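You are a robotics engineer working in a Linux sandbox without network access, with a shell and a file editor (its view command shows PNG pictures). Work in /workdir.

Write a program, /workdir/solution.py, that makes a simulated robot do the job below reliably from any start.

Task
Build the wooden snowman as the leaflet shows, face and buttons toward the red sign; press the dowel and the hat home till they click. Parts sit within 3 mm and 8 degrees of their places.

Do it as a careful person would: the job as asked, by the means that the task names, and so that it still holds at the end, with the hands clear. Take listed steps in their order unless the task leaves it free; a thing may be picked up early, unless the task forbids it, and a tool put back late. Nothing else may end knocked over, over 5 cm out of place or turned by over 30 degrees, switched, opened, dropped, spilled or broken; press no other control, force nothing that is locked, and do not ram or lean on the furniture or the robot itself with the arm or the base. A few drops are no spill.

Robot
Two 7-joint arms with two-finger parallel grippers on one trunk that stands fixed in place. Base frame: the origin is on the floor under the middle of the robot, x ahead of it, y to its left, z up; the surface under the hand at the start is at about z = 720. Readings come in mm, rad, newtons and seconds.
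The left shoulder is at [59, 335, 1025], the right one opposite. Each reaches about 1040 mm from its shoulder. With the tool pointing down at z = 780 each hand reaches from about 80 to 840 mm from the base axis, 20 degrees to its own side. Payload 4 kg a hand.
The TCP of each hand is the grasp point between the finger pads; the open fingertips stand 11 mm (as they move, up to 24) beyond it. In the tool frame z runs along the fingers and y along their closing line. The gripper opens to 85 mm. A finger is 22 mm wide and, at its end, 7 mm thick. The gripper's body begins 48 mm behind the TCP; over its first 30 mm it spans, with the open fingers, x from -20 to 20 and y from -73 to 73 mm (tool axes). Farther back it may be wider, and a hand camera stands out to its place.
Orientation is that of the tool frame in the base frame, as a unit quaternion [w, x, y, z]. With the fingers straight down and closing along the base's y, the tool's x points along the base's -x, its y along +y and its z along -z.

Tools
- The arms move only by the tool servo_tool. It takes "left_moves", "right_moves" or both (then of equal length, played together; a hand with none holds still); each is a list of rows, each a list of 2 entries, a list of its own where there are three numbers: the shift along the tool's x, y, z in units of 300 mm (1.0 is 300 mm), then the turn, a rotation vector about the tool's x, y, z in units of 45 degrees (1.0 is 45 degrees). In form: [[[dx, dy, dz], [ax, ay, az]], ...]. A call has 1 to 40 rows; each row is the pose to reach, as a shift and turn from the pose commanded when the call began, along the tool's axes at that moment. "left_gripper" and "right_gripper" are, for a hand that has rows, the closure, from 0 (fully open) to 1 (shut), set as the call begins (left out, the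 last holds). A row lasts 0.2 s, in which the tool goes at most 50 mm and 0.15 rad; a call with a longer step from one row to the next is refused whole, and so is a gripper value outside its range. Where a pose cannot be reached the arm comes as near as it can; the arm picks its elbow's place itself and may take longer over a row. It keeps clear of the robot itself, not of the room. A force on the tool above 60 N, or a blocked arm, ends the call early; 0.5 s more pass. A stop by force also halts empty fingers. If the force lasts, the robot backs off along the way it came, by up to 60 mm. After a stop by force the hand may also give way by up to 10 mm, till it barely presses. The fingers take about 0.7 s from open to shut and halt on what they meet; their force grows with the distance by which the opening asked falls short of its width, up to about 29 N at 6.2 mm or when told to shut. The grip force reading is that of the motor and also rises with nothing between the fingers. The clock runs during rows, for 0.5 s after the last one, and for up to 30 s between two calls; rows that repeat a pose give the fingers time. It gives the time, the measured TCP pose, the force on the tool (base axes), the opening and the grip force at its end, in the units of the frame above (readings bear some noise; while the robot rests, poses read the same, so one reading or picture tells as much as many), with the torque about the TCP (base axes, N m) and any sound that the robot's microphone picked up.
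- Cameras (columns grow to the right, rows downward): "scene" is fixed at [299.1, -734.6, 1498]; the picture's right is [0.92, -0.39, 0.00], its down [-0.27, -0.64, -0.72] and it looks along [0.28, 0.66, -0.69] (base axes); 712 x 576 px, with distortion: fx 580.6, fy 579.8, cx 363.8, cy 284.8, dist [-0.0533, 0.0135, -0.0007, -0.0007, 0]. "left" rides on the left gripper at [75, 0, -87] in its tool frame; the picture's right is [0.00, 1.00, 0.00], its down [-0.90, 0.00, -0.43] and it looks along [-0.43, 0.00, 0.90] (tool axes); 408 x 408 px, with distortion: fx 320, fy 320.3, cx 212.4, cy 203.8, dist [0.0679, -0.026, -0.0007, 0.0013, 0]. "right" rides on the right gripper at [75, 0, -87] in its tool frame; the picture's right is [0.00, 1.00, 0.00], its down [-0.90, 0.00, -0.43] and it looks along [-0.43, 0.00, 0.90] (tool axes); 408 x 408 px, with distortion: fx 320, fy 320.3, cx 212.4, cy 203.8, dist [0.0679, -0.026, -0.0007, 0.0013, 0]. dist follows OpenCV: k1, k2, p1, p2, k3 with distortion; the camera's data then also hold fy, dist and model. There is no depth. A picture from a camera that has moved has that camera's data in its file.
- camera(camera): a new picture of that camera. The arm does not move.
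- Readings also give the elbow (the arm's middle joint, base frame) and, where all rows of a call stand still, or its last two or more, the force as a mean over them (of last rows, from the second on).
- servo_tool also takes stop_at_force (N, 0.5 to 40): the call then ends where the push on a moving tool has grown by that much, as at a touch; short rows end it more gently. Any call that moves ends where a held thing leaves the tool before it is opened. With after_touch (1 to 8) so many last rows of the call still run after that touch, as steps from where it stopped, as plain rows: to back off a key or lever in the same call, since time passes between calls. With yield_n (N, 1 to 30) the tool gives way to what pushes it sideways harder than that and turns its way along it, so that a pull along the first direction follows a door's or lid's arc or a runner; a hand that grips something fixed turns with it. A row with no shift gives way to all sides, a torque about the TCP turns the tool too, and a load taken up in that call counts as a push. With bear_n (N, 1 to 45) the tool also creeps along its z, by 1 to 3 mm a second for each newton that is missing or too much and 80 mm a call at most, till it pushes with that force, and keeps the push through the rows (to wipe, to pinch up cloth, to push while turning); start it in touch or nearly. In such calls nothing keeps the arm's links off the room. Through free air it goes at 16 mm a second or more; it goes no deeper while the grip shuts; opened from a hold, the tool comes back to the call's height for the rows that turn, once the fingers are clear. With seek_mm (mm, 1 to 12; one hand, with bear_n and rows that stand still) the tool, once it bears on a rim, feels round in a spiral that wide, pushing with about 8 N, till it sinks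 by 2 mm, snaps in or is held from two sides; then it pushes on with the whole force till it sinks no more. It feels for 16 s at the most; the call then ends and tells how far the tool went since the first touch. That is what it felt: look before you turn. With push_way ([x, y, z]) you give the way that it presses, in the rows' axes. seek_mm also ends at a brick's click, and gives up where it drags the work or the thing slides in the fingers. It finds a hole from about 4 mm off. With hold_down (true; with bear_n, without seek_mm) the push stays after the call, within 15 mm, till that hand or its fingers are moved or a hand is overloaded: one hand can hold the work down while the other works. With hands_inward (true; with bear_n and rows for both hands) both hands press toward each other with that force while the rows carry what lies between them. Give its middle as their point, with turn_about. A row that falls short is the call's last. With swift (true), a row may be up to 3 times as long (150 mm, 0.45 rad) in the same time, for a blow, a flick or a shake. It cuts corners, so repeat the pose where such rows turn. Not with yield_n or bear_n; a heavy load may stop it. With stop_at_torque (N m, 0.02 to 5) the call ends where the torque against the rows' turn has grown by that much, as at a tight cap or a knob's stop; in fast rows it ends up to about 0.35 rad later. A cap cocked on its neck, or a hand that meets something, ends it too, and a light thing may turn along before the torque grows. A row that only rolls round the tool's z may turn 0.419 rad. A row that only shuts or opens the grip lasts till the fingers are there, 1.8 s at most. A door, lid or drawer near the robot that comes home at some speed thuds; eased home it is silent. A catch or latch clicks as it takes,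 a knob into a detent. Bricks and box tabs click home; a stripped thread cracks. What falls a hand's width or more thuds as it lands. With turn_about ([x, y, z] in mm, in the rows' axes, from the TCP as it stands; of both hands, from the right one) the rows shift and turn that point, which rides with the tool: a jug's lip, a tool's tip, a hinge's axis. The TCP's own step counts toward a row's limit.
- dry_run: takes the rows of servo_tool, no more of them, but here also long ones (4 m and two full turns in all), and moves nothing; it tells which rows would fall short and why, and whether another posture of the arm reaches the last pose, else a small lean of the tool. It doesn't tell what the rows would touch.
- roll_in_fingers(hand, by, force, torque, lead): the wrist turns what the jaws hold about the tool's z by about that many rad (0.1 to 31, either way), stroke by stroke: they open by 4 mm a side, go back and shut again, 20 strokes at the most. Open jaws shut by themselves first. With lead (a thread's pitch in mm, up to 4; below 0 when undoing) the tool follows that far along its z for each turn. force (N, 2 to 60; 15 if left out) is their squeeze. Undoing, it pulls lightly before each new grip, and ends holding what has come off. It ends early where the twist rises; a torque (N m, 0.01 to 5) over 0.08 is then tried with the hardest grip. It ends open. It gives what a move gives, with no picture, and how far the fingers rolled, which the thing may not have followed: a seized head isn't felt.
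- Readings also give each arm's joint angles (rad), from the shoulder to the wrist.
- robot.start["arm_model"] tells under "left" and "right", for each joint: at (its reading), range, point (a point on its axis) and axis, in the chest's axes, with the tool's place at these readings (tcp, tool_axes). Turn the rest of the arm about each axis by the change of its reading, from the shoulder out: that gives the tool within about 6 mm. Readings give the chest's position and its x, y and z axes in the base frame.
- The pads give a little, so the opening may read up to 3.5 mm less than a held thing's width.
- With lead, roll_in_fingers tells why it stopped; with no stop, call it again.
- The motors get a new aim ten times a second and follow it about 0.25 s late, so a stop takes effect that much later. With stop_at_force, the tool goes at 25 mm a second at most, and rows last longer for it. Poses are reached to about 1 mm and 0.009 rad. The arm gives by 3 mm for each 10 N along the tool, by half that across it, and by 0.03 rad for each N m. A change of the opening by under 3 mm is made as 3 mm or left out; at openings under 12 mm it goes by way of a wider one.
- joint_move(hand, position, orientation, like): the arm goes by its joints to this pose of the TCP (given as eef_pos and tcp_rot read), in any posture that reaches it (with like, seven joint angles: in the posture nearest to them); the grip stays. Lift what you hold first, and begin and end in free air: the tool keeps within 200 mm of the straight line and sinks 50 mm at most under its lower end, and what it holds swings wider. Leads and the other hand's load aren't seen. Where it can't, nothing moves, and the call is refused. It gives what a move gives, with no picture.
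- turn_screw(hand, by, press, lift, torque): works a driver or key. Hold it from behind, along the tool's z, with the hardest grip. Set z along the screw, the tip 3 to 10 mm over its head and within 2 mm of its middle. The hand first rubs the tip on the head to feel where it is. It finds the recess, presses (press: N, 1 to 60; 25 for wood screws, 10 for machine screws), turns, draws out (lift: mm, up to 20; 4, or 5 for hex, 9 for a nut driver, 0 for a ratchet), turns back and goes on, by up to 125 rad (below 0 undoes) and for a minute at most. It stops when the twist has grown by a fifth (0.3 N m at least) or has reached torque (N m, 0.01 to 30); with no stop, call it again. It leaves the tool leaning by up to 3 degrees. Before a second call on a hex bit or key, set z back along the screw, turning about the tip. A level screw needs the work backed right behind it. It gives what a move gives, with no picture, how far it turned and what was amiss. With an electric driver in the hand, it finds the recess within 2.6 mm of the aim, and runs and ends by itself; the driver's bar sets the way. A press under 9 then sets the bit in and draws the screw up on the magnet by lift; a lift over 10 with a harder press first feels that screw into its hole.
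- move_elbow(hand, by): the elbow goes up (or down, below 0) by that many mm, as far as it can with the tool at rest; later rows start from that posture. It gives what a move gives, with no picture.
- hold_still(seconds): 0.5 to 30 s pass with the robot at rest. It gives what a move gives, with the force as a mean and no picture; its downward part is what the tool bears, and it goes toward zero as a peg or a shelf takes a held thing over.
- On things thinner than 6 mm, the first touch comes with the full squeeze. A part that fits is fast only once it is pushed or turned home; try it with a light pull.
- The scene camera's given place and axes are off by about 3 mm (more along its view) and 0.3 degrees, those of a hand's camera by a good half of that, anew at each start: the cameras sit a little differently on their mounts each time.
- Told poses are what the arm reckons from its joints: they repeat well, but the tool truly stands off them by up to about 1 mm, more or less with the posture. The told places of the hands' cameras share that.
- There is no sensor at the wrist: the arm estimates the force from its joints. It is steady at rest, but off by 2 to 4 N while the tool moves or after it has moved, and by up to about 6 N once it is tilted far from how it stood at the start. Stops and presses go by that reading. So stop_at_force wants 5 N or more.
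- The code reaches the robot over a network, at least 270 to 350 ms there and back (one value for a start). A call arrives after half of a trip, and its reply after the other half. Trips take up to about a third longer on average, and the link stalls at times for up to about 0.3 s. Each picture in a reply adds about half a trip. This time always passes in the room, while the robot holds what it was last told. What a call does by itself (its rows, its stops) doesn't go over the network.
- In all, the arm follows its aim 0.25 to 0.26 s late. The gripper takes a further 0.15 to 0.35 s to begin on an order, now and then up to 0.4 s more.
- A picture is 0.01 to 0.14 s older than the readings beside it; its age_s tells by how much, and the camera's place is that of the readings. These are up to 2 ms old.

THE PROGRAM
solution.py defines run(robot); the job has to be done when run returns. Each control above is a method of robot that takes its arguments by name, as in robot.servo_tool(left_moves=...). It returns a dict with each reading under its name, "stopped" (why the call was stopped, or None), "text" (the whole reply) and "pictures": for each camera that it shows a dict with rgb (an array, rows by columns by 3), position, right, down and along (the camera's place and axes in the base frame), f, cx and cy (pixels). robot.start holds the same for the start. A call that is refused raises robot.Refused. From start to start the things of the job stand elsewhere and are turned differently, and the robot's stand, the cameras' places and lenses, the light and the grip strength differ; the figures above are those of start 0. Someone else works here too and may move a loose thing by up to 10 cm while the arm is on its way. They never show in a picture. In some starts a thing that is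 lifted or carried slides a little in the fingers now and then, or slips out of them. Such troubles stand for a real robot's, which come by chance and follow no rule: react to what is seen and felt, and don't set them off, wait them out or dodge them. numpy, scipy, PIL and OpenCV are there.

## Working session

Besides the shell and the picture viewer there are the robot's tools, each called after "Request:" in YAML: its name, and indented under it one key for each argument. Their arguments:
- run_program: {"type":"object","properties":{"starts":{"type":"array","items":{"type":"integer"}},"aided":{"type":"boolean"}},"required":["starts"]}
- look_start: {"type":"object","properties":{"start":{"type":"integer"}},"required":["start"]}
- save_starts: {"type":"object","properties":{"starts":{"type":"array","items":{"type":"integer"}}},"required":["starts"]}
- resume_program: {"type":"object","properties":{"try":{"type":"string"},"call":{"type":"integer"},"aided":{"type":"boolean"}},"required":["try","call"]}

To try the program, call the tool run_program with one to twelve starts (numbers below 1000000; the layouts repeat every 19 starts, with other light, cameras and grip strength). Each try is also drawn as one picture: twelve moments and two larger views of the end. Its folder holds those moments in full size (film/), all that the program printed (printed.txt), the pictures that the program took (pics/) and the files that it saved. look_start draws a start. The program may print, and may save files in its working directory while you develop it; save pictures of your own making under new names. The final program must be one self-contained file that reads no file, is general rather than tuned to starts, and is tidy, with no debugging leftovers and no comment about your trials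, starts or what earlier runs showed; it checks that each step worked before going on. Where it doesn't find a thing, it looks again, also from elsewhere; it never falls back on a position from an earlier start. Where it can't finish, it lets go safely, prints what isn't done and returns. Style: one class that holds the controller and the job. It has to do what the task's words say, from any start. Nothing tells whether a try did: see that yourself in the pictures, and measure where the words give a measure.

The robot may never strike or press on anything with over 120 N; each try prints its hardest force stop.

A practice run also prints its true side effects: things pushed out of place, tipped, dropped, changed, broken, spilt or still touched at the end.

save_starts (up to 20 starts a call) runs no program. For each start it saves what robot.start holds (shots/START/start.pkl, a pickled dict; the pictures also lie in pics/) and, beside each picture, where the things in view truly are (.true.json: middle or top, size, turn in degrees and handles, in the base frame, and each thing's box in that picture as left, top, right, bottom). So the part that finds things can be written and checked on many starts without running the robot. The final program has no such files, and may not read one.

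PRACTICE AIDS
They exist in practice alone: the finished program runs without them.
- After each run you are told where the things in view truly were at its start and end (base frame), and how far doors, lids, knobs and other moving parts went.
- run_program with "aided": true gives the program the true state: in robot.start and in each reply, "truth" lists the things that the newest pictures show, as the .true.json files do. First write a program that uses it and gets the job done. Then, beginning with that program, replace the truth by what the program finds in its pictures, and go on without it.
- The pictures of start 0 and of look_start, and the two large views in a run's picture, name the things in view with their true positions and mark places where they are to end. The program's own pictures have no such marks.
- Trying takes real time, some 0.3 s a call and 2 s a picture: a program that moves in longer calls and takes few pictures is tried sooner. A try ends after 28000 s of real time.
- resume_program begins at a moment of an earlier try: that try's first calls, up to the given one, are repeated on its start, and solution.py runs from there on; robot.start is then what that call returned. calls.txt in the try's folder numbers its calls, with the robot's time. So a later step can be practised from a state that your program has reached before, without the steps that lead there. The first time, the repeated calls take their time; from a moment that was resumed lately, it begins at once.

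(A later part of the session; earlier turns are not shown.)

```bash
cd /workdir && cat src/f_look.py
```

```text
    # ------------------------------------------------------------ finding the things

    def look(self, target, eyes, distance=160, hands=HANDS, ignore=()):
        """A picture of a point from the best of some (direction, cost) that has a free line of sight."""
        steps = np.linspace(30, distance, 14)
        choices = [(along(target + way * distance, -way) @ turn(Z * roll) @ turn(X * -8) @ inverse(MOUNT), cost)
                   for way, cost in eyes if self.gaps(target + np.outer(steps, way), ignore).min() > 10
                   for roll in range(0, 360, 30)]
        for hand in sorted(hands, key=lambda side: norm(self.arms[side].points[1] - target)):
            if self.go_to_best(hand, choices, FULL_OPENING):
                return self.picture(hand)
        raise RuntimeError('there is no free place to look from')

    def unhidden(self, view, frame, ignore):
        """A view without the things that stand between its camera and a pose."""
        eye = place(view.camera)
        solids = [solid for name, other in self.where.items() if name not in (*ignore, 'stand', 'dowel')
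                  and norm(place(other) - eye) < norm(place(frame) - eye) for solid in solids_of(PARTS[name], other)]
        if 'dowel' in self.built and 'dowel' not in ignore:
            above = (inverse(self.where['dowel']) @ frame)[2, 3] + 10
            solids += solids_of(cut(PARTS['dowel'], min(above, 70), 80), self.where['dowel'])
        return covered(view, solids, 3)

    def overview(self, round_number):
        """Pictures of the whole table from above, from other places in each round."""
        x, tilt = ((590, 25.5), (500, 25.5), (640, 45))[round_number % 3]
        views = []
        for hand, y in (('left', 330), ('right', -110), ('right', -370), ('left', 90)):
            if self.go(hand, viewpoint(np.array([x, y, BOARD]), 450, tool((0, 0, 0), 0, tilt, 180)[:3, :3], 0)):
                views.append(self.picture(hand))
        return views

    def survey(self, wanted):
        """Finds the loose things anew, and looks from elsewhere as long as one of the wanted ones is missing."""
        for round_number in range(3):
            views = self.overview(round_number)
            if self.leaflet is None:
                self.leaflet, self.board = leaflet_in(views), board_in(views)
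            solids = [solid for name in self.built for solid in solids_of(PARTS[name], self.where[name])]
            if self.leaflet is not None:
                solids.append(box(self.leaflet @ pose(Z * 100), 1, 215, 100))
            self.identify([covered(view, solids, 2) for view in views])
            if all(name in self.where for name in wanted):
                return
        raise RuntimeError('cannot see the ' + ' or the '.join(name for name in wanted if name not in self.where))

    def identify(self, views):
        """Gives each loose part the likeliest place that the views show and that no likelier part takes."""
        loose = [name for name in STEPS if name not in self.built]
        if 'stand' not in self.where:
            loose.append('stand')
        for name in loose:
            self.where.pop(name, None)
        for rank, least in ((0, 0.55), (1, 0.5), (0, 0.35), (1, 0.35)):
            found = [(score, name, frame) for name in loose if name not in self.where
                     for model, frames in restings(name)[rank:rank + 1] for score, frame in sightings(model, frames, views)]
            for score, name, frame in sorted(found, key=lambda entry: -entry[0]):
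                taken = any(norm((place(frame) - place(self.where[other]))[:2]) < 18 for other in loose if other in self.where)
                if score > least and name not in self.where and not taken:
                    self.where[name] = frame
        for name in loose:
            if name in STACKED and name in self.where and 'stand' in self.where \
                    and norm((place(self.where[name]) - place(self.where['stand']))[:2]) < 35:
                self.where[name] = self.seat(name)
        if all(name in loose and name in self.where for name in TWIGS):
            self.where.update(zip(TWIGS, sorted((self.where[name] for name in TWIGS), key=lambda frame: -frame[1, 3])))
        for name in RESTS:
            if name in self.where and name + ' rest' not in self.rests:
                self.note_rest(name)

    def note_rest(self, name):
        radius, height = RESTS[name]
        at = pose((*place(self.where[name])[:2], BOARD + height / 2))
        self.rests[name + ' rest'] = shape('blue', radius, height / 2, []), at

    def stand_in(self, view):
        """The stand's pose in a view, turned as its sign tells; None if it isn't about where it was."""
        stand = self.where['stand']
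        view = self.unhidden(view, stand, ('sign',))
        yaws = range(-20, 21, 10) if 'sign' in self.where else range(0, 360, 10)
        sign, share = recognised(PARTS['sign'], [stand @ turn(Z * yaw) @ SIGN_AT for yaw in yaws], [view],
                                 [2, 2, 0.5, 0, 0, 5], 12)
        stand = along(place(stand), Z, (place(sign) - place(stand)) @ sign[:3, 0] * sign[:3, 0])
        stand, rim_share = recognised(PARTS['stand'], [stand], [covered(view, solids_of(PARTS['sign'], sign), 6)],
                                      [3, 3, 4, 0, 0, 0])
        return stand if share > 0.5 and rim_share > 0.7 else None

    def set_stand(self, stand):
        """Notes the stand's pose, and with it that of everything on it."""
        stand = pose((*place(stand)[:2], BOARD + PARTS['stand'].half), stand[:3, :3])
        change = stand @ inverse(self.where['stand'])
        for name, frame in self.where.items():
            if name in self.built or name in STEPS and self.is_mounted(name, frame):
                self.where[name] = change @ frame
        self.where['stand'], self.where['sign'] = stand, stand @ SIGN_AT

    def find_stand(self):
        """Measures where the stand is now and where its sign faces."""
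        for attempt in range(3):
            eyes = [(heading(180 + aside + 100 * attempt, rise), abs(aside) / 3 + abs(rise - 55))
                    for aside in range(-60, 61, 30) for rise in (40, 55, 70)]
            stand = self.stand_in(self.look(place(self.where['stand']), eyes, 230, ignore=('stand', 'sign', *STEPS)))
            if stand is not None:
                return self.set_stand(stand)
            found = sightings(PARTS['stand'], restings('stand')[0][1], self.overview(attempt))
            if found:
                self.set_stand(pose(place(found[0][1]), self.where['stand'][:3, :3]))
                del self.where['sign']
        raise RuntimeError('cannot see the stand with its sign')

    def calibrate(self, hand):
        """Measures how a camera sits on its hand, from pictures of the stand with the hand rolled four ways."""
        top = place(self.where['stand']) + Z * PARTS['stand'].half
        azimuth = bearing(top - self.arms[hand].points[1])
        views, stands = [], []
        for roll, distance in ((180, 240), (180, 150), (-70 * SIDE[hand], 150), (0, 150)):
            choices = [(viewpoint(top, distance + more, tool(top, azimuth, 25, roll + aside)[:3, :3], 0), more + abs(aside))
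                       for more in (0, 40) for aside in (0, -30, 30)]
            if self.go_to_best(hand, choices):
                view = self.picture(hand)
                stand = self.stand_in(view)
                if stand is not None:
                    views.append(covered(view, solids_of(PARTS['sign'], stand @ SIGN_AT), 6))
                    stands.append(stand)
                    self.set_stand(stand)
        if len(views) < 3 or np.ptp(place(np.array(stands)), axis=0)[:2].max() > 12:
            raise RuntimeError(f'the {hand} camera did not get a steady sight of the stand')
        self.mount[hand], middle = fitted_mount(views, stands)
        self.set_stand(pose(middle, self.where['stand'][:3, :3]))
        self.calibrated.add(hand)

    def model(self, name, frame):
        """The model of as much of a part as shows at this pose."""
        if name == 'dowel' and frame[2, 2] > 0.9:
            return STANDING_DOWEL
        return cut(PARTS[name], SOCKET_DEPTH - PARTS[name].half, 99) if name in PLUGGED and self.is_mounted(name, frame) \
            else PARTS[name]

    def inspect(self, name):
        """Measures a part's pose from two or more sides; tells whether it was there."""
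        part, frame = PARTS[name], self.where[name]
        mounted = self.is_mounted(name, frame)
        guesses = [frame] if mounted else [pose(place(frame), way[:3, :3]) for _, ways in restings(name) for way in ways]
        if name == 'dowel' and not mounted:
            guesses = [guess for guess in guesses if abs(guess[2, 2] - frame[2, 2]) < 0.5]
        rise = 25 if mounted and name != 'scarf' else 45 if part.colour == 'white' or name in ('dowel', 'crown') else 60
        front = bearing(frame[:3, 0]) if mounted and name in ('head', 'buttoned ball') else None
        views, sides = [], []
        for _ in range(5):
            eyes = [(heading(azimuth, up), abs(up - rise) + (0 if front is None else abs(wrapped(azimuth - front)) / 2))
                    for azimuth in range(0, 360, 30) for up in (rise - 15, rise, rise + 15)
                    if all(45 < abs(wrapped(azimuth - side)) < (135 if len(sides) == 1 else 181) for side in sides)]
            view = self.look(place(frame), eyes, 140 + part.half, ignore=(name, name + ' rest'))
            views.append(self.unhidden(view, frame, (name,)))
            sides.append(bearing(place(view.camera) - place(frame)))
            tilt = 0 if part.colour == 'white' else 6
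            frame, share = recognised(self.model(name, frame), guesses, views, [3, 3, 4, tilt, tilt, 8])
            lead = math.inf
            if part.colour == 'white' and share > 0.3:
                frame, lead = likeliest_turn(part, frame, views, mounted)
                frame, share = fit(part, frame, views, [1, 1, 1, 2, 2, 4], reaches=(4, 2.5, 1.5))
                front = None if part.round else bearing(frame[:3, 0])
            self.trace(name, frame, share, lead, views)
            if share < (0.3 if len(views) == 1 else 0.5):
                return False
            if len(views) > 1 and lead > 1.0:
                self.where[name] = self.settled(name, banded(frame, views) if name == 'crown' else frame)
                return True
        return False

    def settled(self, name, frame):
        """A measured pose, made level and set on its support where it nearly is."""
        part, frame = PARTS[name], righted(name, frame)
        if self.is_mounted(name, frame) and name not in ('large ball', 'buttoned ball', 'scarf', 'head', 'brim'):
            return frame
        way = frame[:3, 2]
        if name == 'dowel' and way[2] > 0.9:
            return moved(frame, way * (BOARD - underside(part, frame)))
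        level = Z * np.sign(way[2]) if abs(way[2]) > 0.7 else unit(way * [1, 1, 0])
        if norm(swing(way, level)) < 5:
            frame = turned(frame, swing(way, level))
        if name in PLUGGED and frame[2, 0] > 0.97:
            frame = along(place(frame), frame[:3, 2], Z)
        gaps = [height - underside(part, frame) for height in (TABLE, BOARD)]
        gaps += [BOARD + part.raised - frame[2, 3]] if part.raised else []
        gaps += [self.seat(name)[2, 3] - frame[2, 3]] if name in STACKED else []
        gap = min(gaps, key=abs)
        return moved(frame, Z * gap) if abs(gap) < 2.5 else frame

    def locate(self, name):
        """Measures where a part is, and searches the table for it if it isn't where it was."""
        if name in self.where and self.inspect(name):
            return
        self.where.pop(name, None)
        self.find_stand()
        self.survey([name])
        if not self.inspect(name):
            raise RuntimeError(f'cannot make out how the {name} lies')
```

```bash
cd /workdir && cat src/g_job.py
```

```text
    # ------------------------------------------------------------ planning

    def seat(self, name):
        """The pose in which the leaflet shows a part."""
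        if name in PLUGGED:
            host, way, distance = PLUGGED[name]
            return self.where[host] @ along(way * distance, way, Z)
        return self.where['stand'] @ pose(Z * STACKED[name])

    def is_mounted(self, name, frame):
        """Whether a part at this pose is in the stand, on the dowel or in its socket, home or not."""
        if name in PLUGGED and PLUGGED[name][0] not in self.built or name != 'dowel' and 'dowel' not in self.built:
            return False
        offset = inverse(self.seat(name)) @ frame
        return norm(place(offset)[:2]) < 10 and abs(offset[2, 2]) > 0.9 and place(offset)[2] > -6 \
            and self.depth(name, frame) > 0

    def depth(self, name, frame):
        """How far a part's leading end is past the mouth."""
        return (place(frame) - self.mouth(name)) @ self.way_in(name) + PARTS[name].half

    def mouth(self, name):
        """Where a part's leading end meets what it goes onto or into."""
        host = HOSTS[name]
        way, reach = (PLUGGED[name][1], PARTS[host].radius) if name in PLUGGED else (Z, PARTS[host].half)
        return place(self.where[host] @ pose(way * reach))

    def way_in(self, name):
        return -self.seat(name)[:3, 2]

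    def way_out(self, name, frame):
        """The straight shift that takes a part from a pose into free air."""
        if not self.is_mounted(name, frame):
            return frame[:3, 2] * 45 if name == 'dowel' and frame[2, 2] > 0.9 else Z * 25
        return self.mouth(name) - self.way_in(name) * (PARTS[name].half + 10) - place(frame)

    def grasps(self, name):
        """The tool poses, in a part's frame, that take it as deep as the fingertips may go where it lies; their costs."""
        part, frame = PARTS[name], self.where[name]
        mounted = self.is_mounted(name, frame)
        on_rest = part.raised and abs(frame[2, 3] - BOARD - part.raised) < 2
        up, height = Z, frame[2, 3] - (BOARD if on_rest or mounted and name in PLUGGED else underside(part, frame))
        if name == 'scarf':
            up, height = frame[:3, 2], part.half
        corners = box(pose(), 11, part.radius + 12, 0)
        tools, costs = [], []
        for hold, spare, cost in holds(name):
            at = frame @ hold
            if at[2, 2] < (0.1 if mounted else -0.4) and abs(at[2, 1]) < 0.3:
                room = height + ((carried(at, corners) - place(frame)) @ up).min() - min(2, 0.06 * height)
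                short = max(0, -room / max(-at[:3, 2] @ up, 0.1))
                if short < spare:
                    tools.append(hold @ pose(-Z * (short + fingertip(part.width))))
                    costs.append(cost + 60 / (spare + 2 - short) + 100 * abs(at[2, 1]))
        return np.array(tools).reshape(-1, 4, 4), np.array(costs)

    def rate(self, hand, name, frame, tools):
        """The cost of each way to hold a part at a pose and on the way out of it; infinite where it can't be done."""
        costs, at = np.full(len(tools), np.inf), frame @ tools
        fair = (at[:, 2, 2] < 0.2) & (abs(at[:, 2, 1]) < 0.75)
        if fair.any():
            at = at[fair]
            goals = np.concatenate([at, moved(at, self.way_out(name, frame)), at @ pose(-Z * 50)])
            joints, room = postures(self.arms[hand], goals)
            gap = np.minimum(*(self.clearance(hand, joints, opening, (name, name + ' rest', 'other arm'))
                               for opening in (PARTS[name].width, self.gape(name))))
            each = np.where((room > 0.15) & (gap > 0.3), cramp(room) + 2 * np.maximum(10 - gap, 0), np.inf)
            costs[fair] = each.reshape(3, -1).max(0)
        return costs

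    def gape(self, name):
        return 2 * PARTS[name].radius + 16

    def targets(self, name):
        """Where a part could be brought next, the best first: its seat, other poses on the dowel, the board."""
        part, seat, frame = PARTS[name], self.seat(name), self.where[name]
        if name in PLUGGED or not part.round:
            yield seat, 0
        if name in STACKED:
            off = abs(turn_of(inverse(seat) @ frame)[2]) if self.is_mounted(name, frame) and frame[2, 2] > 0 else 360
            for yaw in sorted(range(-150, 181, 30), key=abs):
                if part.round or 0 < abs(yaw) < off - 15:
                    yield seat @ turn(Z * yaw), 0 if part.round else 100 + abs(yaw)
        ways = [] if name == 'dowel' and frame[2, 2] > 0.9 else [pose(axes=frame[:3, :3])]
        if name in STACKED and name != 'dowel':
            tipped = [turn(heading(bearing(frame[:3, 2]) + a) * 90) @ ways[0] for a in range(0, 360, 45)]
            ways += [pose()] + [way for way in tipped if way[2, 2] > frame[2, 2] + 0.7]
        for way, spot, yaw in itertools.product(sorted(ways, key=lambda way: -way[2, 2]), self.free_spots(name),
                                                range(0, 360, 60)):
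            yield pose(spot + Z * (BOARD - underside(part, way))) @ turn(Z * yaw) @ way, 1000 - 200 * way[2, 2]

    def free_spots(self, name):
        """Two places on the board, in reach of both hands, that lie farthest from everything."""
        spots = np.array([(x, y, BOARD) for x in range(460, 620, 20) for y in range(-240, 241, 20)], float)
        room = self.gaps(spots + Z * 15)
        if self.board is not None:
            inside = [cv2.pointPolygonTest(self.board, (x, y), True) for x, y, _ in spots]
            room = np.minimum(room, 2 * np.array(inside))
        return [spots[side][room[side].argmax()] * [1, 1, 0] for side in (spots[:, 1] > 0, spots[:, 1] < 0)]

    def plan(self, name):
        """The best hand and grip for a part, and the pose to which they bring it."""
        tools, costs = self.grasps(name)
        if not len(tools):
            raise RuntimeError(f'the {name} lies so that it cannot be taken')
        picks = {hand: costs + self.rate(hand, name, self.where[name], tools) for hand in HANDS}
        best = Record(cost=np.inf)
        for target, cost in self.targets(name):
            for hand, pick in picks.items():
                usable = np.flatnonzero(pick + cost < best.cost)
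                if len(usable):
                    totals = cost + pick[usable] + self.rate(hand, name, target, tools[usable])
                    if totals.min() < best.cost:
                        best = Record(cost=totals.min(), hand=hand, grip=inverse(tools[usable[totals.argmin()]]), target=target)
        if best.cost == np.inf:
            raise RuntimeError(f'no hand can get at the {name}')
        return best

    # ------------------------------------------------------------ handling

    def take(self, name, hand, grip):
        """Takes hold of a part, after a last look that it is still there."""
        part, frame = PARTS[name], self.where[name]
        if not self.go(hand, frame @ inverse(grip) @ pose(-Z * 50), self.gape(name)):
            raise RuntimeError(f'there is no free way to the {name}')
        view = self.unhidden(self.picture(hand), frame, (name,))
        seen, share = recognised(self.model(name, frame), [frame], [view], [2, 2, 0.2, 0, 0, 0 if part.round else 1], 20)
        self.trace(name, seen, share, 0, [view])
        if share < 0.45 or norm(place(seen) - place(frame)) > 8:
            raise RuntimeError(f'the {name} is no longer where it was')
        at = seen @ inverse(grip)
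        self.move(hand, at @ pose(-Z * 9), step=12)
        self.push(hand, at, at[:3, 2], 3, step=5)
        self.set_opening(hand, part.width - 1 if part.soft else 0)
        if not -5 < self.opening(hand) - part.width < 2:
            self.draw_back(hand, name)
            raise RuntimeError(f'the fingers missed the {name}')
        grip = inverse(self.tool(hand)) @ seen
        self.held[hand] = Record(name=name, grip=moved(grip, -Y * grip[1, 3]), width=self.opening(hand))
        del self.where[name]

    def let_go(self, hand):
        """Opens the fingers and draws them back."""
        load, self.held[hand] = self.held[hand], None
        self.where[load.name] = self.tool(hand) @ load.grip
        self.draw_back(hand, load.name)

    def draw_back(self, hand, name):
        self.set_opening(hand, self.gape(name))
        self.move(hand, self.aim[hand] @ pose(-Z * 45), step=12)

    def see_load(self, hand, view):
        """Measures how the held part sits in the fingers."""
        load = self.held[hand]
        part, frame = PARTS[load.name], view.tool @ load.grip
        axes = along(place(frame), Z, np.cross(view.tool[:3, 1], Z))[:3, :3]
        if part.soft:
            part = squashed(part, load.grip[1, :3], self.opening(hand))
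        seen, share = fit(part, frame, [view], [0.6, 0.6, 2, 1, 2, 3], axes)
        if share < 0.7:
            starts = [turned(frame, axes[:, 1] * angle, place(view.tool) + axes[:, 2] * 10) for angle in range(-30, 31, 10)]
            fits = [fit(part, match(part, start, view, 30, level=False)[1], [view], [4, 1, 4, 2, 6, 2], axes)
                    for start in starts]
            seen, share = max(fits + [(seen, share + 0.1)], key=lambda entry: entry[1])
        self.trace(load.name, seen, share, 0, [view], part)
        if share > 0.45:
            load.grip = inverse(view.tool) @ seen
        return share > 0.45

    def sight(self, hand, target):
        """Looks past the held part at what it goes onto or into, and measures both."""
        load = self.held[hand]
        part, host, mouth = PARTS[load.name], HOSTS[load.name], self.mouth(load.name)
        entry = moved(target, self.way_out(load.name, target))
        at = entry @ inverse(load.grip)
        shifts = np.array(list(itertools.product(range(-60, 61, 12), range(-60, 61, 12), (0, 20, 40))))
        shifts = np.concatenate([shifts - at[:3, 2] * back for back in (0, 60, 120)])
        sights = (mouth - place(at) - shifts) @ at[:3, :3] - CAMERA_AT
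        between = CAMERA_AT + sights[:, None] * np.linspace(0.3, 1, 24)[:, None]
        fingers = gripper_balls(self.opening(hand))
        gap = np.minimum(distance_from(part, load.grip, between),
                         (norm(between[..., None, :] - fingers[:, :3]) - fingers[:, 3]).min(-1) - 2)
        off_centre = np.degrees(np.arccos(unit(sights) @ CAMERA_WAY))
        costs = np.where((gap.min(-1) > 9) & (off_centre < 26), norm(shifts) + off_centre, np.inf)
        choices = [(moved(at, shifts[i]), costs[i]) for i in np.argsort(costs)[:120] if costs[i] < np.inf]
        if not self.go_to_best(hand, choices, margin=5):
            raise RuntimeError(f'there is no free way to the snowman with the {load.name}')
        view = self.picture(hand)
        if not self.see_load(hand, view):
            raise RuntimeError(f'cannot see how the {load.name} sits in the fingers')
        view = covered(view, solids_of(part, view.tool @ load.grip), 4)
        for name in dict.fromkeys(('stand', host)):
            frame, model = self.where[name], DOWEL_TOP if name == 'dowel' else PARTS[name]
            top = frame @ pose(Z * model.half)
            spread = [2, 2, 0.3, 1, 1, 3] if model.colour == 'white' else [2, 2, 0.3, 0, 0, 0]
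            seen, share = recognised(model, [frame], [self.unhidden(view, top, (name,))], spread, 12)
            self.trace(name, seen, share, 0, [view], model)
            if share < 0.5 and name == host:
                raise RuntimeError(f'the {host} is not where it was')
            if name == 'dowel':
                foot = place(self.seat(name) @ pose(-Z * model.half))
                way = unit(place(seen @ pose(Z * model.half)) - foot)
                self.where[name] = along(foot + way * model.half, way)
            elif name == host and name != 'stand':
                self.where[name] = seen
            elif share > 0.7:
                self.set_stand(seen)

    def insert(self, hand, target):
        """Brings the held part onto the dowel or into its hole, trying around the place seen if it meets the rim."""
        load = self.held[hand]
        name, attitude = load.name, inverse(self.seat(load.name)) @ target
        tight = name in PRESSED or name in PLUGGED
        for ahead, aside in ((0, 0), (1.3, 0), (-1.3, 0), (0, 1.3), (0, -1.3), (2.6, 0), (-2.6, 0), (0, 0)):
            self.sight(hand, self.seat(name) @ attitude)
            target, way = self.seat(name) @ attitude, self.way_in(name)
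            home = target @ inverse(load.grip)
            across = home[:3, 1]
            entry = moved(home, self.way_out(name, target) + aside * across + ahead * np.cross(across, way))
            lead = place(inverse(home) @ moved(target, way * PARTS[name].half))
            self.move(hand, moved(entry, -way * 3), step=12)
            self.push(hand, moved(entry, way * 16), way, 8 if tight else 4, lead)
            if PARTS[name].soft:
                self.see_load(hand, self.picture(hand))
            self.trace_push(name, 6 - self.depth(name, self.tool(hand) @ load.grip))
            if self.depth(name, self.tool(hand) @ load.grip) > 3:
                if tight:
                    self.push(hand, moved(home, way * 2), way, 16 if name in PRESSED else 10)
                else:
                    self.move(hand, moved(home, -way * min(7, (place(home) - place(entry)) @ way - 16)), step=6)
                    self.push(hand, home, way, 3, step=4)
                self.trace_push(name, -self.depth(name, self.tool(hand) @ load.grip))
                if self.depth(name, self.tool(hand) @ load.grip) > 7:
                    return
            self.move(hand, entry, step=6)
        raise RuntimeError(f'the {name} does not go in')

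    def spin(self, hand, target):
        """Turns the held part on the dowel, as far toward the target as the arm can."""
        start = moved(self.aim[hand], Z * 1.5)
        frame = self.tool(hand) @ self.held[hand].grip
        angle = wrapped(bearing(target[:3, 0]) - bearing(frame[:3, 0]))
        path = [turned(start, Z * a, place(frame)) for a in np.linspace(0, angle, 2 + int(abs(angle) / 4))]
        while len(path) > 1 and followed(self.arms[hand], self.joints(hand), path) is None:
            path.pop()
        self.servo(hand, path + [moved(path[-1], -Z * 1.5)] * 2)

    def set_down(self, hand, target):
        """Stands the held part on the board."""
        at = target @ inverse(self.held[hand].grip)
        if not self.go(hand, moved(at, Z * 25)):
            raise RuntimeError('there is no free way to a free place on the board')
        self.see_load(hand, self.picture(hand))
        self.push(hand, target @ inverse(self.held[hand].grip), -Z, 3, step=6)

    def carry(self, name):
        """Takes a part and brings it to its seat, or else to a place from which that is easier."""
        plan = self.plan(name)
        hand, frame = plan.hand, self.where[name]
        self.trace_plan(name, plan)
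        self.take(name, hand, plan.grip)
        if not self.is_mounted(name, plan.target):
            self.move(hand, moved(self.aim[hand], self.way_out(name, frame)), step=10)
            self.set_down(hand, plan.target)
        elif self.is_mounted(name, frame) and frame[2, 2] * plan.target[2, 2] > 0.9:
            self.spin(hand, plan.target)
        else:
            self.move(hand, moved(self.aim[hand], self.way_out(name, frame)), step=10)
            clicks = self.clicks
            self.insert(hand, plan.target)
            if self.clicks > clicks:
                self.snapped.add(name)
        self.let_go(hand)

    def press(self, name):
        """Presses a part home with the tips of the shut fingers."""
        part, seat = PARTS[name], self.seat(name)
        way, end = -seat[:3, 2], place(self.where[name] @ pose(Z * part.half))
        home = place(seat @ pose(Z * part.half))
        choices = []
        for azimuth, tilt in itertools.product(range(0, 360, 30), (0, 10, 20, 30)):
            at = along(end, -way) @ tool((0, 0, 0), azimuth, tilt, 180) @ pose((11 if tilt else 0, 0, -fingertip(0)))
            choices.append((moved(at, -way * 12), tilt))
        for hand in sorted(HANDS, key=lambda side: norm(self.arms[side].points[1] - end)):
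            if self.go_to_best(hand, choices, 0, margin=3):
                break
        else:
            raise RuntimeError(f'no hand can press the {name}')
        at, clicks = moved(self.aim[hand], way * 12), self.clicks
        tip = place(inverse(at) @ pose(end))
        self.push(hand, moved(at, way * 1.5), way, 1.5, tip, step=4)
        beyond, limit = (3, 48) if name in PRESSED else (0, 10)
        short = self.push(hand, moved(at, home - end + way * beyond), way, limit, tip)
        self.trace_push(name, short)
        if self.clicks > clicks:
            self.snapped.add(name)
        self.where[name] = moved(self.where[name], home - end)
        self.move(hand, moved(self.aim[hand], -way * 25), step=8)

    # ------------------------------------------------------------ the job

    def fault(self, name):
        """What is wrong with a part as it was last seen, or None."""
        frame = self.where[name]
        if not self.is_mounted(name, frame) or name in STACKED and frame[2, 2] < 0:
            return 'not in place'
        if name in PRESSED:
            return None if name in self.snapped else 'not pressed home'
        offset = inverse(self.seat(name)) @ frame
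        if place(offset)[2] > 2:
            return 'not pressed home'
        return 'turned' if name in STACKED and not PARTS[name].round and abs(turn_of(offset)[2]) > 3 else None

    def free_hands(self):
        """Lets go of everything safely, and lifts the hands."""
        for hand in HANDS:
            if self.held[hand]:
                name = self.held[hand].name
                frame = self.tool(hand) @ self.held[hand].grip
                if not self.is_mounted(name, frame):
                    spot = min(self.free_spots(name), key=lambda at: norm(at - place(frame)))
                    target = pose(spot, frame[:3, :3])
                    self.set_down(hand, moved(target, Z * (BOARD - underside(PARTS[name], target))))
                self.let_go(hand)

    def do_step(self, name):
        """Works on one step of the leaflet until its part is seen to be right; tells whether it is."""
        for _ in range(TRIES):
            try:
                self.free_hands()
                if not PARTS[name].round and name in STACKED and self.is_mounted(name, self.where.get(name, pose())):
                    self.find_stand()
                self.locate(name)
                fault = self.fault(name)
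                if fault is None:
                    self.built.append(name)
                    return True
                if fault == 'not pressed home':
                    self.press(name)
                else:
                    self.carry(name)
            except RuntimeError as trouble:
                print(f'{name}: {trouble}')
        return False

    def prepare(self):
        for _ in range(3):
            try:
                self.survey(['stand'])
                for hand in HANDS:
                    if hand not in self.calibrated:
                        self.calibrate(hand)
                return True
            except RuntimeError as trouble:
                print(trouble)
                self.where.clear()
        return False

    def build(self, steps=STEPS):
        if self.prepare():
            all(self.do_step(name) for name in steps)
        self.free_hands()
        for hand in HANDS:
            self.park(hand)
        undone = [name for name in STEPS if name not in self.built]
        print('Not done: ' + ', '.join(undone) if undone else 'The snowman is built.')
```

```bash
cd /workdir; cat dev/t_plan.py; cat dev/tr.sh dev/state.py dev/fits.py dev/calls.py dev/lib.py; ls runs
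```

```text
# offline check of survey + planning with logged pictures
exec(open('/workdir/dev/lib.py').read())
exec(''.join(open(f).read() for f in sorted(glob.glob('/workdir/src/[e-y]_*.py'))))
def offline(r):
    st=pickle.load(open(f"/workdir/shots/{int(r.split(':')[1])%19}/start.pkl",'rb'))
    return SnowmanBuilder(Record(start=st))
if __name__=='__main__':
  for r in sys.argv[1:] or RUNS:
    L=load(r); W=alltruth(L); V=[mkview(e) for e in L if e['tag']=='survey']
    b=offline(r); b.overview=lambda k: V; t0=time.time(); b.survey(['stand'])
    print(r,round(time.time()-t0,1),{n[:6]:round(norm((place(b.where[n])-place(W[n]))[:2])) if n in b.where else None for n in W if n!='sign'})
    b.where=dict(W)
    for n in STEPS:
        b.where[n]=righted(n,b.where[n]); t0=time.time()
        if n=='scarf': b.where[n]=b.where[n]
        try:
            p=b.plan(n); d=lambda T: f"{bearing(T[:3, 2]):.0f}/{math.degrees(math.acos(np.clip(-T[2, 2], -1, 1))):.0f}"
            print('   ',n[:6],p.hand[0],round(p.cost),d(b.where[n]@inverse(p.grip)),d(p.target@inverse(p.grip)),f'{time.time()-t0:.0f}s',end=';')
        except RuntimeError as e: print('   ',e,end=';')
        b.where[n]=b.seat(n); b.built.append(n)
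    print()
#!/bin/bash
# tr.sh run start [from-step]
f=$(ls -d /workdir/runs/$(printf %03d $1)_start$2)/trace.txt
if [ -n "$3" ]; then sed -n "/=== STEP $3/,\$p" $f; else cat $f; fi | sed 's/  */ /g; s/\[ /[/g; s/ \]/]/g; s/ lead \(0.0\|inf\)//; s/truetilt/tt/; s/share /s/; s/CALL servo_tool//; s/; the commanded.*//' | cut -c1-150
# state.py run step -> writes dev/_state.py, prints call number
exec(open('/workdir/dev/lib.py').read())
import base64
n,blob=pickle.load(open(rundir(sys.argv[1])+'/states.pkl','rb'))[sys.argv[2]]
open('/workdir/dev/_state.py','w').write(f"STATE = {base64.b64encode(blob)!r}\n"); print(rundir(sys.argv[1]),'call',n)
# fits.py run [filter-substring] [first] [last] : overlays of logged fits
exec(open('/workdir/dev/lib.py').read())
L=load(sys.argv[1]); pat=sys.argv[2] if len(sys.argv)>2 else ''; lo=int(sys.argv[3]) if len(sys.argv)>3 else 0; hi=int(sys.argv[4]) if len(sys.argv)>4 else 99999
ims=[];lab=[]
for e in L:
    key=e['tag']+' '+' '.join(f[0] for f in e['fits'])
    if lo<=e['n']<=hi and any(p in key for p in pat.split(',')):
        v=mkview(e)
        if e['fits']: ims.append(overlay(v,[(Record(**f[3]) if f[3] else PARTS[f[0]],f[1]) for f in e["fits"] if f[0]!="stand" or len(e["fits"])==1],330))
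        else: ims.append(cv2.resize(u8(v.image),(330,330),interpolation=cv2.INTER_AREA))
        lab.append(f"{e['n']} {e['hand'][0]} {key} "+' '.join(f'{f[2]:.2f}' for f in e['fits']))
mont(ims[:15],'/workdir/v/a.png',5,1,lab); print(len(ims))
# calls.py run first last hand
exec(open('/workdir/dev/lib.py').read())
C=pickle.load(open(rundir(sys.argv[1])+'/calls.pkl','rb')); lo,hi=int(sys.argv[2]),int(sys.argv[3])
for n,name,k,aim,fn,r in C:
    if lo<=n<=hi and name!='camera':
        h='left' if 'left_moves' in k or k.get('hand')=='left' else 'right'
        T=tl(r|{'pictures':{}},h)
        print(n,fn[:8],h[0],k.get(h+'_moves'),f"{r['clock']:.0f}",'at',place(T).round(1),'rot',turn_of(T@inverse(aim[h])).round(1),'prevaim-at',(place(aim[h])-place(T)).round(1),'F',np.array(r[h+'_ft_force']),'w',r[h+'_gripper_width'],r[h+'_finger_force'])
import pickle,glob,sys,time,json
for _f in sorted(glob.glob('/workdir/src/[a-d]_*.py')): exec(compile(open(_f).read(),_f,'exec'))
sys.path.insert(0,'/workdir/dev')
from mont import mont
np.set_printoptions(suppress=True,linewidth=200,precision=2)
def campose(p): return pose(p['position'],Rotation.from_matrix(np.column_stack([p['right'],p['down'],p['along']])).as_matrix())
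def tl(r,h): return campose(r['pictures'][h])@inverse(MOUNT) if h+'_eef_pos' not in r else pose(r[h+'_eef_pos'],Rotation.from_quat(r[h+'_tcp_rot'],scalar_first=True).as_matrix())
def oldviews(run):
    return {t:make_view(r['pictures'][c],c,tl(r,c),MOUNT,r.get(c+'_gripper_width',85),np.ones(3)) for t,c,r in pickle.load(open(glob.glob(f'/workdir/runs/{run}*')[0]+'/log.pkl','rb')) if c!='scene'}
def overlay(view,items,size=380,zoom=None,showfree=False):
    """items: (part,frame)"""
    P=[project(view,carried(T,outline(p,T,view)[0])) for p,T in items]
    A=np.concatenate(P); H,W=view.free.shape; A=A[(A>0).all(1)&(A<W).all(1)]
    if not len(A): A=np.array([[0,0],[W,H]])
    c=(A.min(0)+A.max(0))/2; z=zoom or size/(np.ptp(A,axis=0).max()+24)
    M=np.array([[z,0,size/2-z*c[0]],[0,z,size/2-z*c[1]]])
    src=view.image*(1 if not showfree else (0.6+0.4*view.free[...,None]))
    im=cv2.warpAffine(np.clip(src,0,255).astype(np.uint8),M,(size,size),flags=cv2.INTER_CUBIC)
    for p in P:
        for u in p@M[:,:2].T+M[:,2]: cv2.circle(im,tuple(int(x) for x in (u*16).round()),14,(0,255,0),-1,cv2.LINE_AA,4)
    return im
def rundir(run):
    run=str(run)
    if '/' in run: return run
    r,_,st=run.partition(':')
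    if r=='-': r=sorted(glob.glob('/workdir/runs/*'))[-1].split('/')[-1][:3]
    return sorted(glob.glob(f'/workdir/runs/{int(r):03d}_start{st or "*"}'))[0]
def load(run): return pickle.load(open(rundir(run)+'/log.pkl','rb'))
def mkview(e,mount=None):
    g=balance(e['pic']['rgb'],e['gains'])
    return make_view(e['pic'],e['hand'],e['tool'],e['mount'] if mount is None else mount,e['opening'],g)
def u8(a): return np.clip(a,0,255).astype(np.uint8)
NAMES={'large ball':'large ball','buttoned ball':'buttoned ball','felt scarf':'scarf','snowman head':'head','hat brim':'brim','carrot nose':'nose','long dowel':'dowel','hat crown':'crown','log stand':'stand'}
def truth_poses(truth):
    out={}
    for t in truth:
        c=np.array(t['centre'],float); n=NAMES.get(t['name'])
        if t['name']=='twig arm': n='left twig' if t['yaw']>0 else 'right twig'
        if n is None: continue
        T=pose(c)@turn(Z*(t['yaw']-90))
        if t['tilt']>170: T=T@turn(X*180)
        if n in('nose','left twig','right twig'): T=along(c,heading(t['yaw']),Z)
        if n=='stand': T[2,3]-=7; out['sign']=T@SIGN_AT
        if n=='brim': T[2,3]+=.5
        if n=='scarf': T=T@pose((4.5,2.5,0))
        out[n]=T
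    return out
RUNS=['8:0']+[f'9:{k}' for k in (2,3,5,7,8,9,11,12,15,16,17)]
def alltruth(L):
    o={}
    for e in L: o={**truth_poses(e['truth']),**o}
    return o
002_start0
003_start0
004_start0
005_start0
006_start0
007_start0
008_start0
009_start11
009_start12
009_start15
009_start16
009_start17
009_start2
009_start3
009_start5
009_start7
009_start8
009_start9
010_start0
011_start0
012_start0
013_start0
014_start0
015_start0
016_start0
017_start0
018_start0
019_start1
019_start2
019_start3
019_start5
019_start7
019_start8
```

Request:
resume_program:
  try: "019_start2"
  call: 307
  aided: true

```text
start 2: the program ran to its end; ended at 845 s after 102 calls; force stops 0; side effects: none; picture: runs/021_start2/film.png
truly, at the start (base frame, mm): large ball middle [616.0, 63.0, 749.0], turned 120.0 degrees; buttoned ball middle [468.0, -334.0, 745.0], turned -176.0 degrees; felt scarf middle [613.0, 285.0, 730.0], turned -152.0 degrees; snowman head middle [432.0, -205.0, 742.0], turned -155.0 degrees; hat brim middle [655.0, -285.0, 737.0], turned -90.0 degrees; carrot nose middle [535.0, 205.0, 742.0], turned 180.0 degrees; twig arm middle [515.0, 297.0, 742.0], turned 90.0 degrees; twig arm middle [525.0, -397.0, 742.0], turned -90.0 degrees; long dowel middle [665.0, -185.0, 804.0], turned 180.0 degrees; hat crown middle [612.0, -413.0, 739.0], turned -43.0 degrees; log stand middle [595.0, -65.0, 743.0], turned -90.0 degrees; snowman project board middle [575.0, -65.0, 738.0], turned -90.0 degrees; snowman leaflet middle [856.0, -39.0, 853.0], turned -93.0 degrees
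truly, at the end (base frame, mm): large ball middle [598.0, -64.0, 769.0], turned -179.0 degrees; buttoned ball middle [600.0, -63.0, 812.0], turned -89.0 degrees; felt scarf middle [605.0, -61.0, 834.0], turned -91.0 degrees; snowman head middle [602.0, -63.0, 854.0], turned -91.0 degrees; hat brim middle [603.0, -63.0, 873.0], turned 89.0 degrees; carrot nose middle [571.0, -62.0, 855.0], turned 178.0 degrees; twig arm middle [515.0, 297.0, 742.0], turned 90.0 degrees; twig arm middle [525.0, -397.0, 742.0], turned -90.0 degrees; hat crown middle [603.0, -63.0, 888.0], turned -43.0 degrees; log stand middle [597.0, -64.0, 743.0], turned -90.0 degrees; snowman project board middle [575.0, -65.0, 738.0], turned -90.0 degrees; snowman leaflet middle [856.0, -39.0, 853.0], turned -93.0 degrees
nose: the head is not where it was
```

```bash
cd /workdir && dev/tr.sh 21 2; python dev/fits.py 21:2
```

```text
[0 628s] === STEP nose
[2 632s] inspect nose l 1 [535.2 203.7 742.2] az -13.9 tilt 89.9 s0.98 err [0.2 -1.3 0.2] yaw 0.0 tt 0
[4 636s] inspect nose l 2 [535.3 203.7 742.3] az -21.0 tilt 89.5 s0.99 err [0.3 -1.3 0.3] yaw -0.2 tt 0
[4 636s] PLAN nose right cost 20 pick az -0 tilt 25 camaz 180 put az -1 tilt 25 camaz 179 [569. -62. 854.] yaw -97 grip [-17.7 0. 24.5]
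[9 654s] take nose r 1 [535.1 204.9 742.] az -0.5 tilt 90.0 s1.00 err [0.1 -0.1 -0.] yaw -0.5 tt 0
[16 666s] see_load nose r 1 [554.8 -22.9 906.1] az 178.3 tilt 114.1 s0.52 err [7.8 2.1 11.1] yaw 3.8 tt 0
[16 666s] sight stand r 1 [595.5 -64.1 736.] az 179.4 tilt 0.0 s1.00 err [-0.5 -0.1 0.] yaw -0.6 tt 0
[16 666s] sight head r 1 [596.3 -63.8 854.] az 178.4 tilt 0.3 s0.84 err [0.3 -0.8 0.] yaw -0.6 tt 0
[25 680s] pushed nose short -0.5 clicks 2
[28 683s] pushed nose short -14.3 clicks 2
[29 683s]  None ['heard: thud']
[32 690s] inspect nose r 1 [572.5 -62. 852.4] az 8.8 tilt 86.8 s0.44 err [81.5 19. 120.4] yaw -166.0 tt 23
[36 702s] inspect nose r 2 [572.4 -59.5 853.9] az -169.0 tilt 92.6 s0.30 err [81.4 21.5 121.9] yaw -158.1 tt 23
[51 742s] inspect nose r 1 [494.5 -83.4 739.7] az 162.2 tilt 86.0 s0.95 err [3.5 -2.4 7.7] yaw -1.4 tt 23
[54 750s] inspect nose r 2 [490.6 -81.2 731.7] az 94.4 tilt 89.9 s0.98 err [-0.4 -0.2 -0.3] yaw -0.7 tt 23
[54 750s] PLAN nose right cost 112 pick az -11 tilt 0 camaz 169 put az -143 tilt 0 camaz -1 [570. -63. 854.] yaw 37 grip [17. 0. 21.7]
[56 758s] take nose r 1 [491.2 -81.3 731.5] az 169.2 tilt 90.0 s0.96 err [0.2 -0.3 -0.5] yaw -0.8 tt 23
[64 776s] see_load nose r 1 [548.2 -62.6 851.8] az 152.2 tilt 90.7 s0.75 err [-0.8 -0.6 -2.2] yaw -0.8 tt 28
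[64 776s] sight stand r 1 [595.9 -65. 736.] az 179.5 tilt 0.0 s0.94 err [-0.1 -1. 0.] yaw -0.5 tt 0
[64 776s] sight head r 1 [596.8 -64.7 854.] az 178.5 tilt 0.3 s0.00 err [0.8 -1.7 0.] yaw -0.5 tt 0
[64 776s] >> nose: the head is not where it was
[66 779s] see_load nose r 1 [500.1 79.7 756.3] az 49.8 tilt 89.7 s0.93 err [-0.9 -0.3 -2.7] yaw -0.8 tt 28
[76 798s] inspect nose l 1 [501.2 79. 731.1] az -178.8 tilt 91.8 s0.98 err [-0.8 -1. 0.1] yaw 0.8 tt 30
[78 802s] inspect nose l 2 [501.7 79.1 731.5] az -122.8 tilt 90.1 s0.98 err [-0.3 -0.9 0.5] yaw 0.2 tt 30
[78 802s] PLAN nose left cost 45 pick az -2 tilt 0 camaz 178 put az -143 tilt 0 camaz 179 [570. -64. 854.] yaw 37 grip [-17. 0. 21.7]
[80 809s] take nose l 1 [502.2 79.1 731.5] az 178.1 tilt 90.0 s0.97 err [0.2 -0.9 0.5] yaw 0.1 tt 30
[87 822s] see_load nose l 1 [583.5 -99.3 875.4] az 7.2 tilt 88.3 s0.81 err [-0.5 -0.3 0.4] yaw 1.4 tt 33
[87 822s] sight stand l 1 [595.3 -64.5 736.] az 179.5 tilt 0.0 s1.00 err [-0.7 -0.5 -0.] yaw -0.5 tt 0
[87 822s] sight head l 1 [595.5 -63.8 854.] az 178.5 tilt 0.7 s0.92 err [-0.5 -0.8 0.] yaw -0.5 tt 0
[96 836s] pushed nose short -0.6 clicks 2
[100 841s] pushed nose short -14.5 clicks 2
[102 845s] === FAILED nose
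20
```

View /workdir/runs/021_start2/film.png

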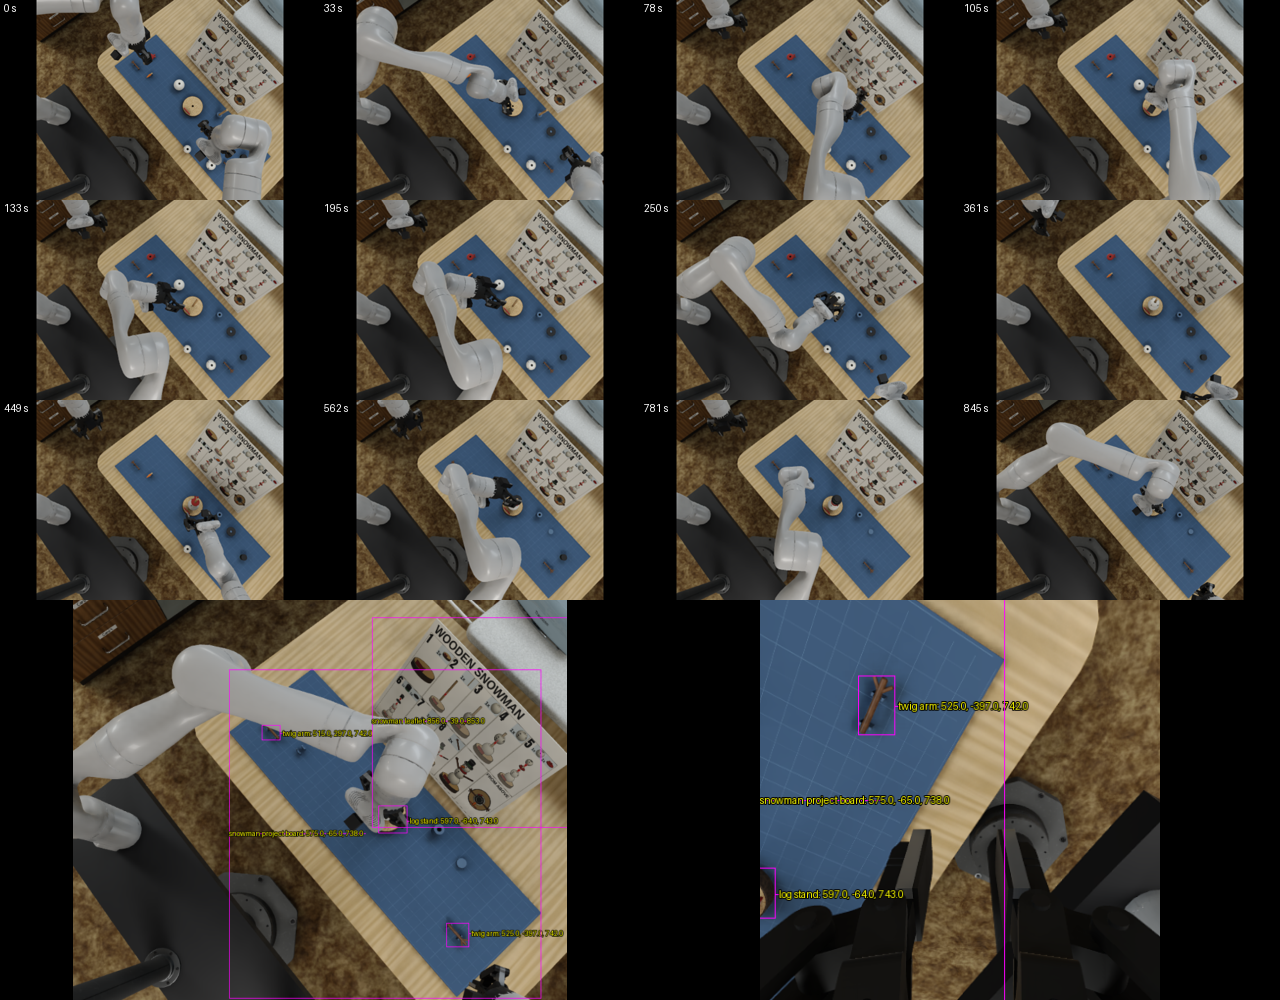

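```bash
cd /workdir && python dev/fits.py 21:2 take,sight,set_down; python dev/calls.py 21:2 8 30; python dev/calls.py 21:2 86 102
```

```text
7
8 go r 3 654 at [487.8 204.5 801.7] rot [-4.   0.1  6.5] prevaim-at [ 2.5 -7.8  3.9] F [-1.6  1.7  2.8] w 26.7 0.0
10 take r 5 656 at [505.2 205.  765. ] rot [-0.  -0.1 -0.1] prevaim-at [-17.5  -1.1  37.1] F [-1.8  1.6  2.6] w 26.7 0.0
11 push r 2 658 at [506.6 205.3 760.6] rot [-0.  -0.1  0.2] prevaim-at [-1.7 -0.1  4.3] F [-2.   1.3  2.7] w 26.7 0.0
12 push r 2 659 at [508.1 205.3 756.4] rot [-0.  -0.1  0.2] prevaim-at [-1.4  0.   3.8] F [-1.2  0.5  3. ] w 26.7 0.1
13 take r 2 661 at [508.2 205.4 756.3] rot [-0.  -0.1  0.2] prevaim-at [ 0.6 -0.3 -0.3] F [-1.3  0.5  3. ] w 8.4 67.6
14 carry r 4 662 at [509.  205.3 781.3] rot [ 0.  -0.1  0.1] prevaim-at [ -0.2  -0.2 -25.3] F [-1.1  0.7  1.8] w 8.4 68.0
15 <genexpr r 12 666 at [520.1 -25.2 909.1] rot [-0.3  0.  -0.3] prevaim-at [ -11.3  230.3 -128.1] F [-2.1  1.5  1.8] w 8.4 67.1
17 insert r 6 669 at [513.6 -62.  871.6] rot [ 1.2 24.7 -3.7] prevaim-at [ 6.5 36.7 36.7] F [-1.5  1.7  1.8] w 8.4 67.9
18 push r 2 670 at [516.3 -63.  871.1] rot [0.  0.2 0.2] prevaim-at [-2.4  0.3  0.2] F [-2.   2.   1.4] w 8.4 67.8
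19 push r 2 672 at [519.  -63.  870.9] rot [0.  0.2 0.2] prevaim-at [-2.6 -0.5  0.3] F [-1.7  1.5  1.4] w 8.4 67.6
20 push r 2 673 at [521.  -63.3 872. ] rot [0.1 0.2 0.2] prevaim-at [-2.1 -0.2 -0.7] F [-1.3  1.   0.7] w 8.4 67.8
21 push r 2 674 at [524.  -63.2 871.2] rot [0.1 0.2 0.1] prevaim-at [-2.6 -0.3  0.2] F [-1.7  0.6  1. ] w 8.4 66.9
22 push r 2 676 at [526.3 -63.1 871.6] rot [0.  0.2 0.2] prevaim-at [-2.4 -0.5 -0.3] F [-1.9  0.9  1.2] w 8.4 67.3
23 push r 2 677 at [528.6 -64.  871.5] rot [0.1 0.2 0.1] prevaim-at [-2.2  0.5 -0.2] F [-1.4  0.5  1.5] w 8.4 68.0
24 push r 2 678 at [531.2 -63.3 871.8] rot [0.1 0.2 0.2] prevaim-at [-2.3 -0.3 -0.5] F [-1.8  1.4  1.3] w 8.4 67.8
25 push r 2 680 at [533.5 -63.  871.8] rot [0.  0.2 0.2] prevaim-at [-2.1 -0.4 -0.5] F [-1.4  1.1  1.5] w 8.4 67.6
26 push r 2 681 at [535.4 -63.7 870.7] rot [0.  0.2 0.2] prevaim-at [-1.9  0.3  0.4] F [-1.9  1.2  1.6] w 8.4 67.5
27 push r 2 682 at [538.2 -63.5 870.8] rot [0.  0.2 0.2] prevaim-at [-2.2 -0.2 -0.3] F [-1.6  0.9  1.5] w 8.4 67.7
28 push r 2 683 at [541.3 -63.3 870.8] rot [0.  0.3 0.2] prevaim-at [-2.8 -0.5  0.1] F [-1.4  0.3  0.9] w 8.4 67.4
29 draw_bac r 2 685 at [541.3 -63.4 871. ] rot [0.  0.2 0.2] prevaim-at [-0.3 -0.3 -0.1] F [-1.3  0.3  0.9] w 26.4 0.1
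30 draw_bac r 5 687 at [540.6 -63.5 916.2] rot [0.  0.2 0.2] prevaim-at [  0.4  -0.2 -45.3] F [-1.6  1.2  0.9] w 26.4 0.0
86 <genexpr l 16 822 at [566.2 -98.8 895.7] rot [-0.4  0.2  0.3] prevaim-at [ -81.2  178.4 -117.8] F [1.2 0.4 0.1] w 9.6 67.4
88 insert l 6 825 at [526.4 -62.1 874.9] rot [ 0.3 -0.8 -1. ] prevaim-at [ 40.4 -36.8  21. ] F [ 0.8 -0.4 -0.2] w 9.6 67.6
89 push l 2 827 at [528.4 -61.4 874.6] rot [0.3 0.1 0. ] prevaim-at [-2.5 -0.2  0.1] F [ 0.6 -1.1 -0.1] w 9.6 67.7
90 push l 2 828 at [531.1 -60.8 874.8] rot [-0.  -0.2  0. ] prevaim-at [-2.7 -0.6 -0.2] F [ 0.5 -0.5 -0.7] w 9.6 67.9
91 push l 2 830 at [533.1 -61.7 874.6] rot [ 0.1 -0.2 -0. ] prevaim-at [-2.2  0.3  0.2] F [ 0.1 -0.1 -0.8] w 9.6 67.5
92 push l 2 831 at [535.6 -62.  874.7] rot [ 0.1 -0.2  0. ] prevaim-at [-2.2  0.  -0.1] F [ 0.5 -0.1 -0.9] w 9.6 67.6
93 push l 2 832 at [538.8 -61.8 874.5] rot [-0.  -0.1 -0. ] prevaim-at [-2.9 -0.1  0.1] F [ 0.2 -0.7 -1.1] w 9.6 67.8
94 push l 2 833 at [540.5 -62.5 874.5] rot [ 0.1 -0.2 -0. ] prevaim-at [-2.1  0.5 -0. ] F [-0.3 -0.4 -0.1] w 9.6 67.7
95 push l 2 835 at [543.8 -61.6 874.7] rot [-0.  -0.2  0. ] prevaim-at [-2.9 -0.8 -0.4] F [ 0.1 -0.1 -1.1] w 9.6 67.5
96 push l 2 836 at [545.4 -62.6 874.2] rot [ 0.1 -0.1 -0.1] prevaim-at [-2.   0.8  0.2] F [-0.2 -0.2 -0.3] w 9.6 67.8
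97 push l 2 837 at [547.3 -62.4 874.4] rot [ 0.1 -0.2  0. ] prevaim-at [-2.6 -0.1 -0.3] F [ 0.2  0.3 -0.3] w 9.6 67.7
98 push l 2 838 at [549.1 -61.8 874.9] rot [-0.  -0.2  0. ] prevaim-at [-1.9 -0.4 -0.5] F [-1.3  0.5  0.3] w 9.3 67.3
99 push l 2 840 at [551.6 -61.7 875.2] rot [ 0.1 -0.1 -0. ] prevaim-at [-1.9 -0.1 -0.7] F [-1.8 -0.1  1. ] w 9.3 67.2
100 push l 2 841 at [553.3 -61.9 874.9] rot [-0.  -0.1 -0.1] prevaim-at [-1.   0.2 -0.5] F [-1.8 -0.4  1.8] w 9.3 67.5
101 draw_bac l 2 843 at [554.  -62.5 873.9] rot [-0.  -0.1 -0.1] prevaim-at [-0.1  0.4  0.1] F [-0.1 -0.2  0.4] w 26.7 0.1
102 draw_bac l 5 845 at [553.  -61.7 919.3] rot [-0.  -0.1 -0.1] prevaim-at [  0.9  -0.4 -45.3] F [ 1.1  0.2 -1.1] w 26.7 0.1
```

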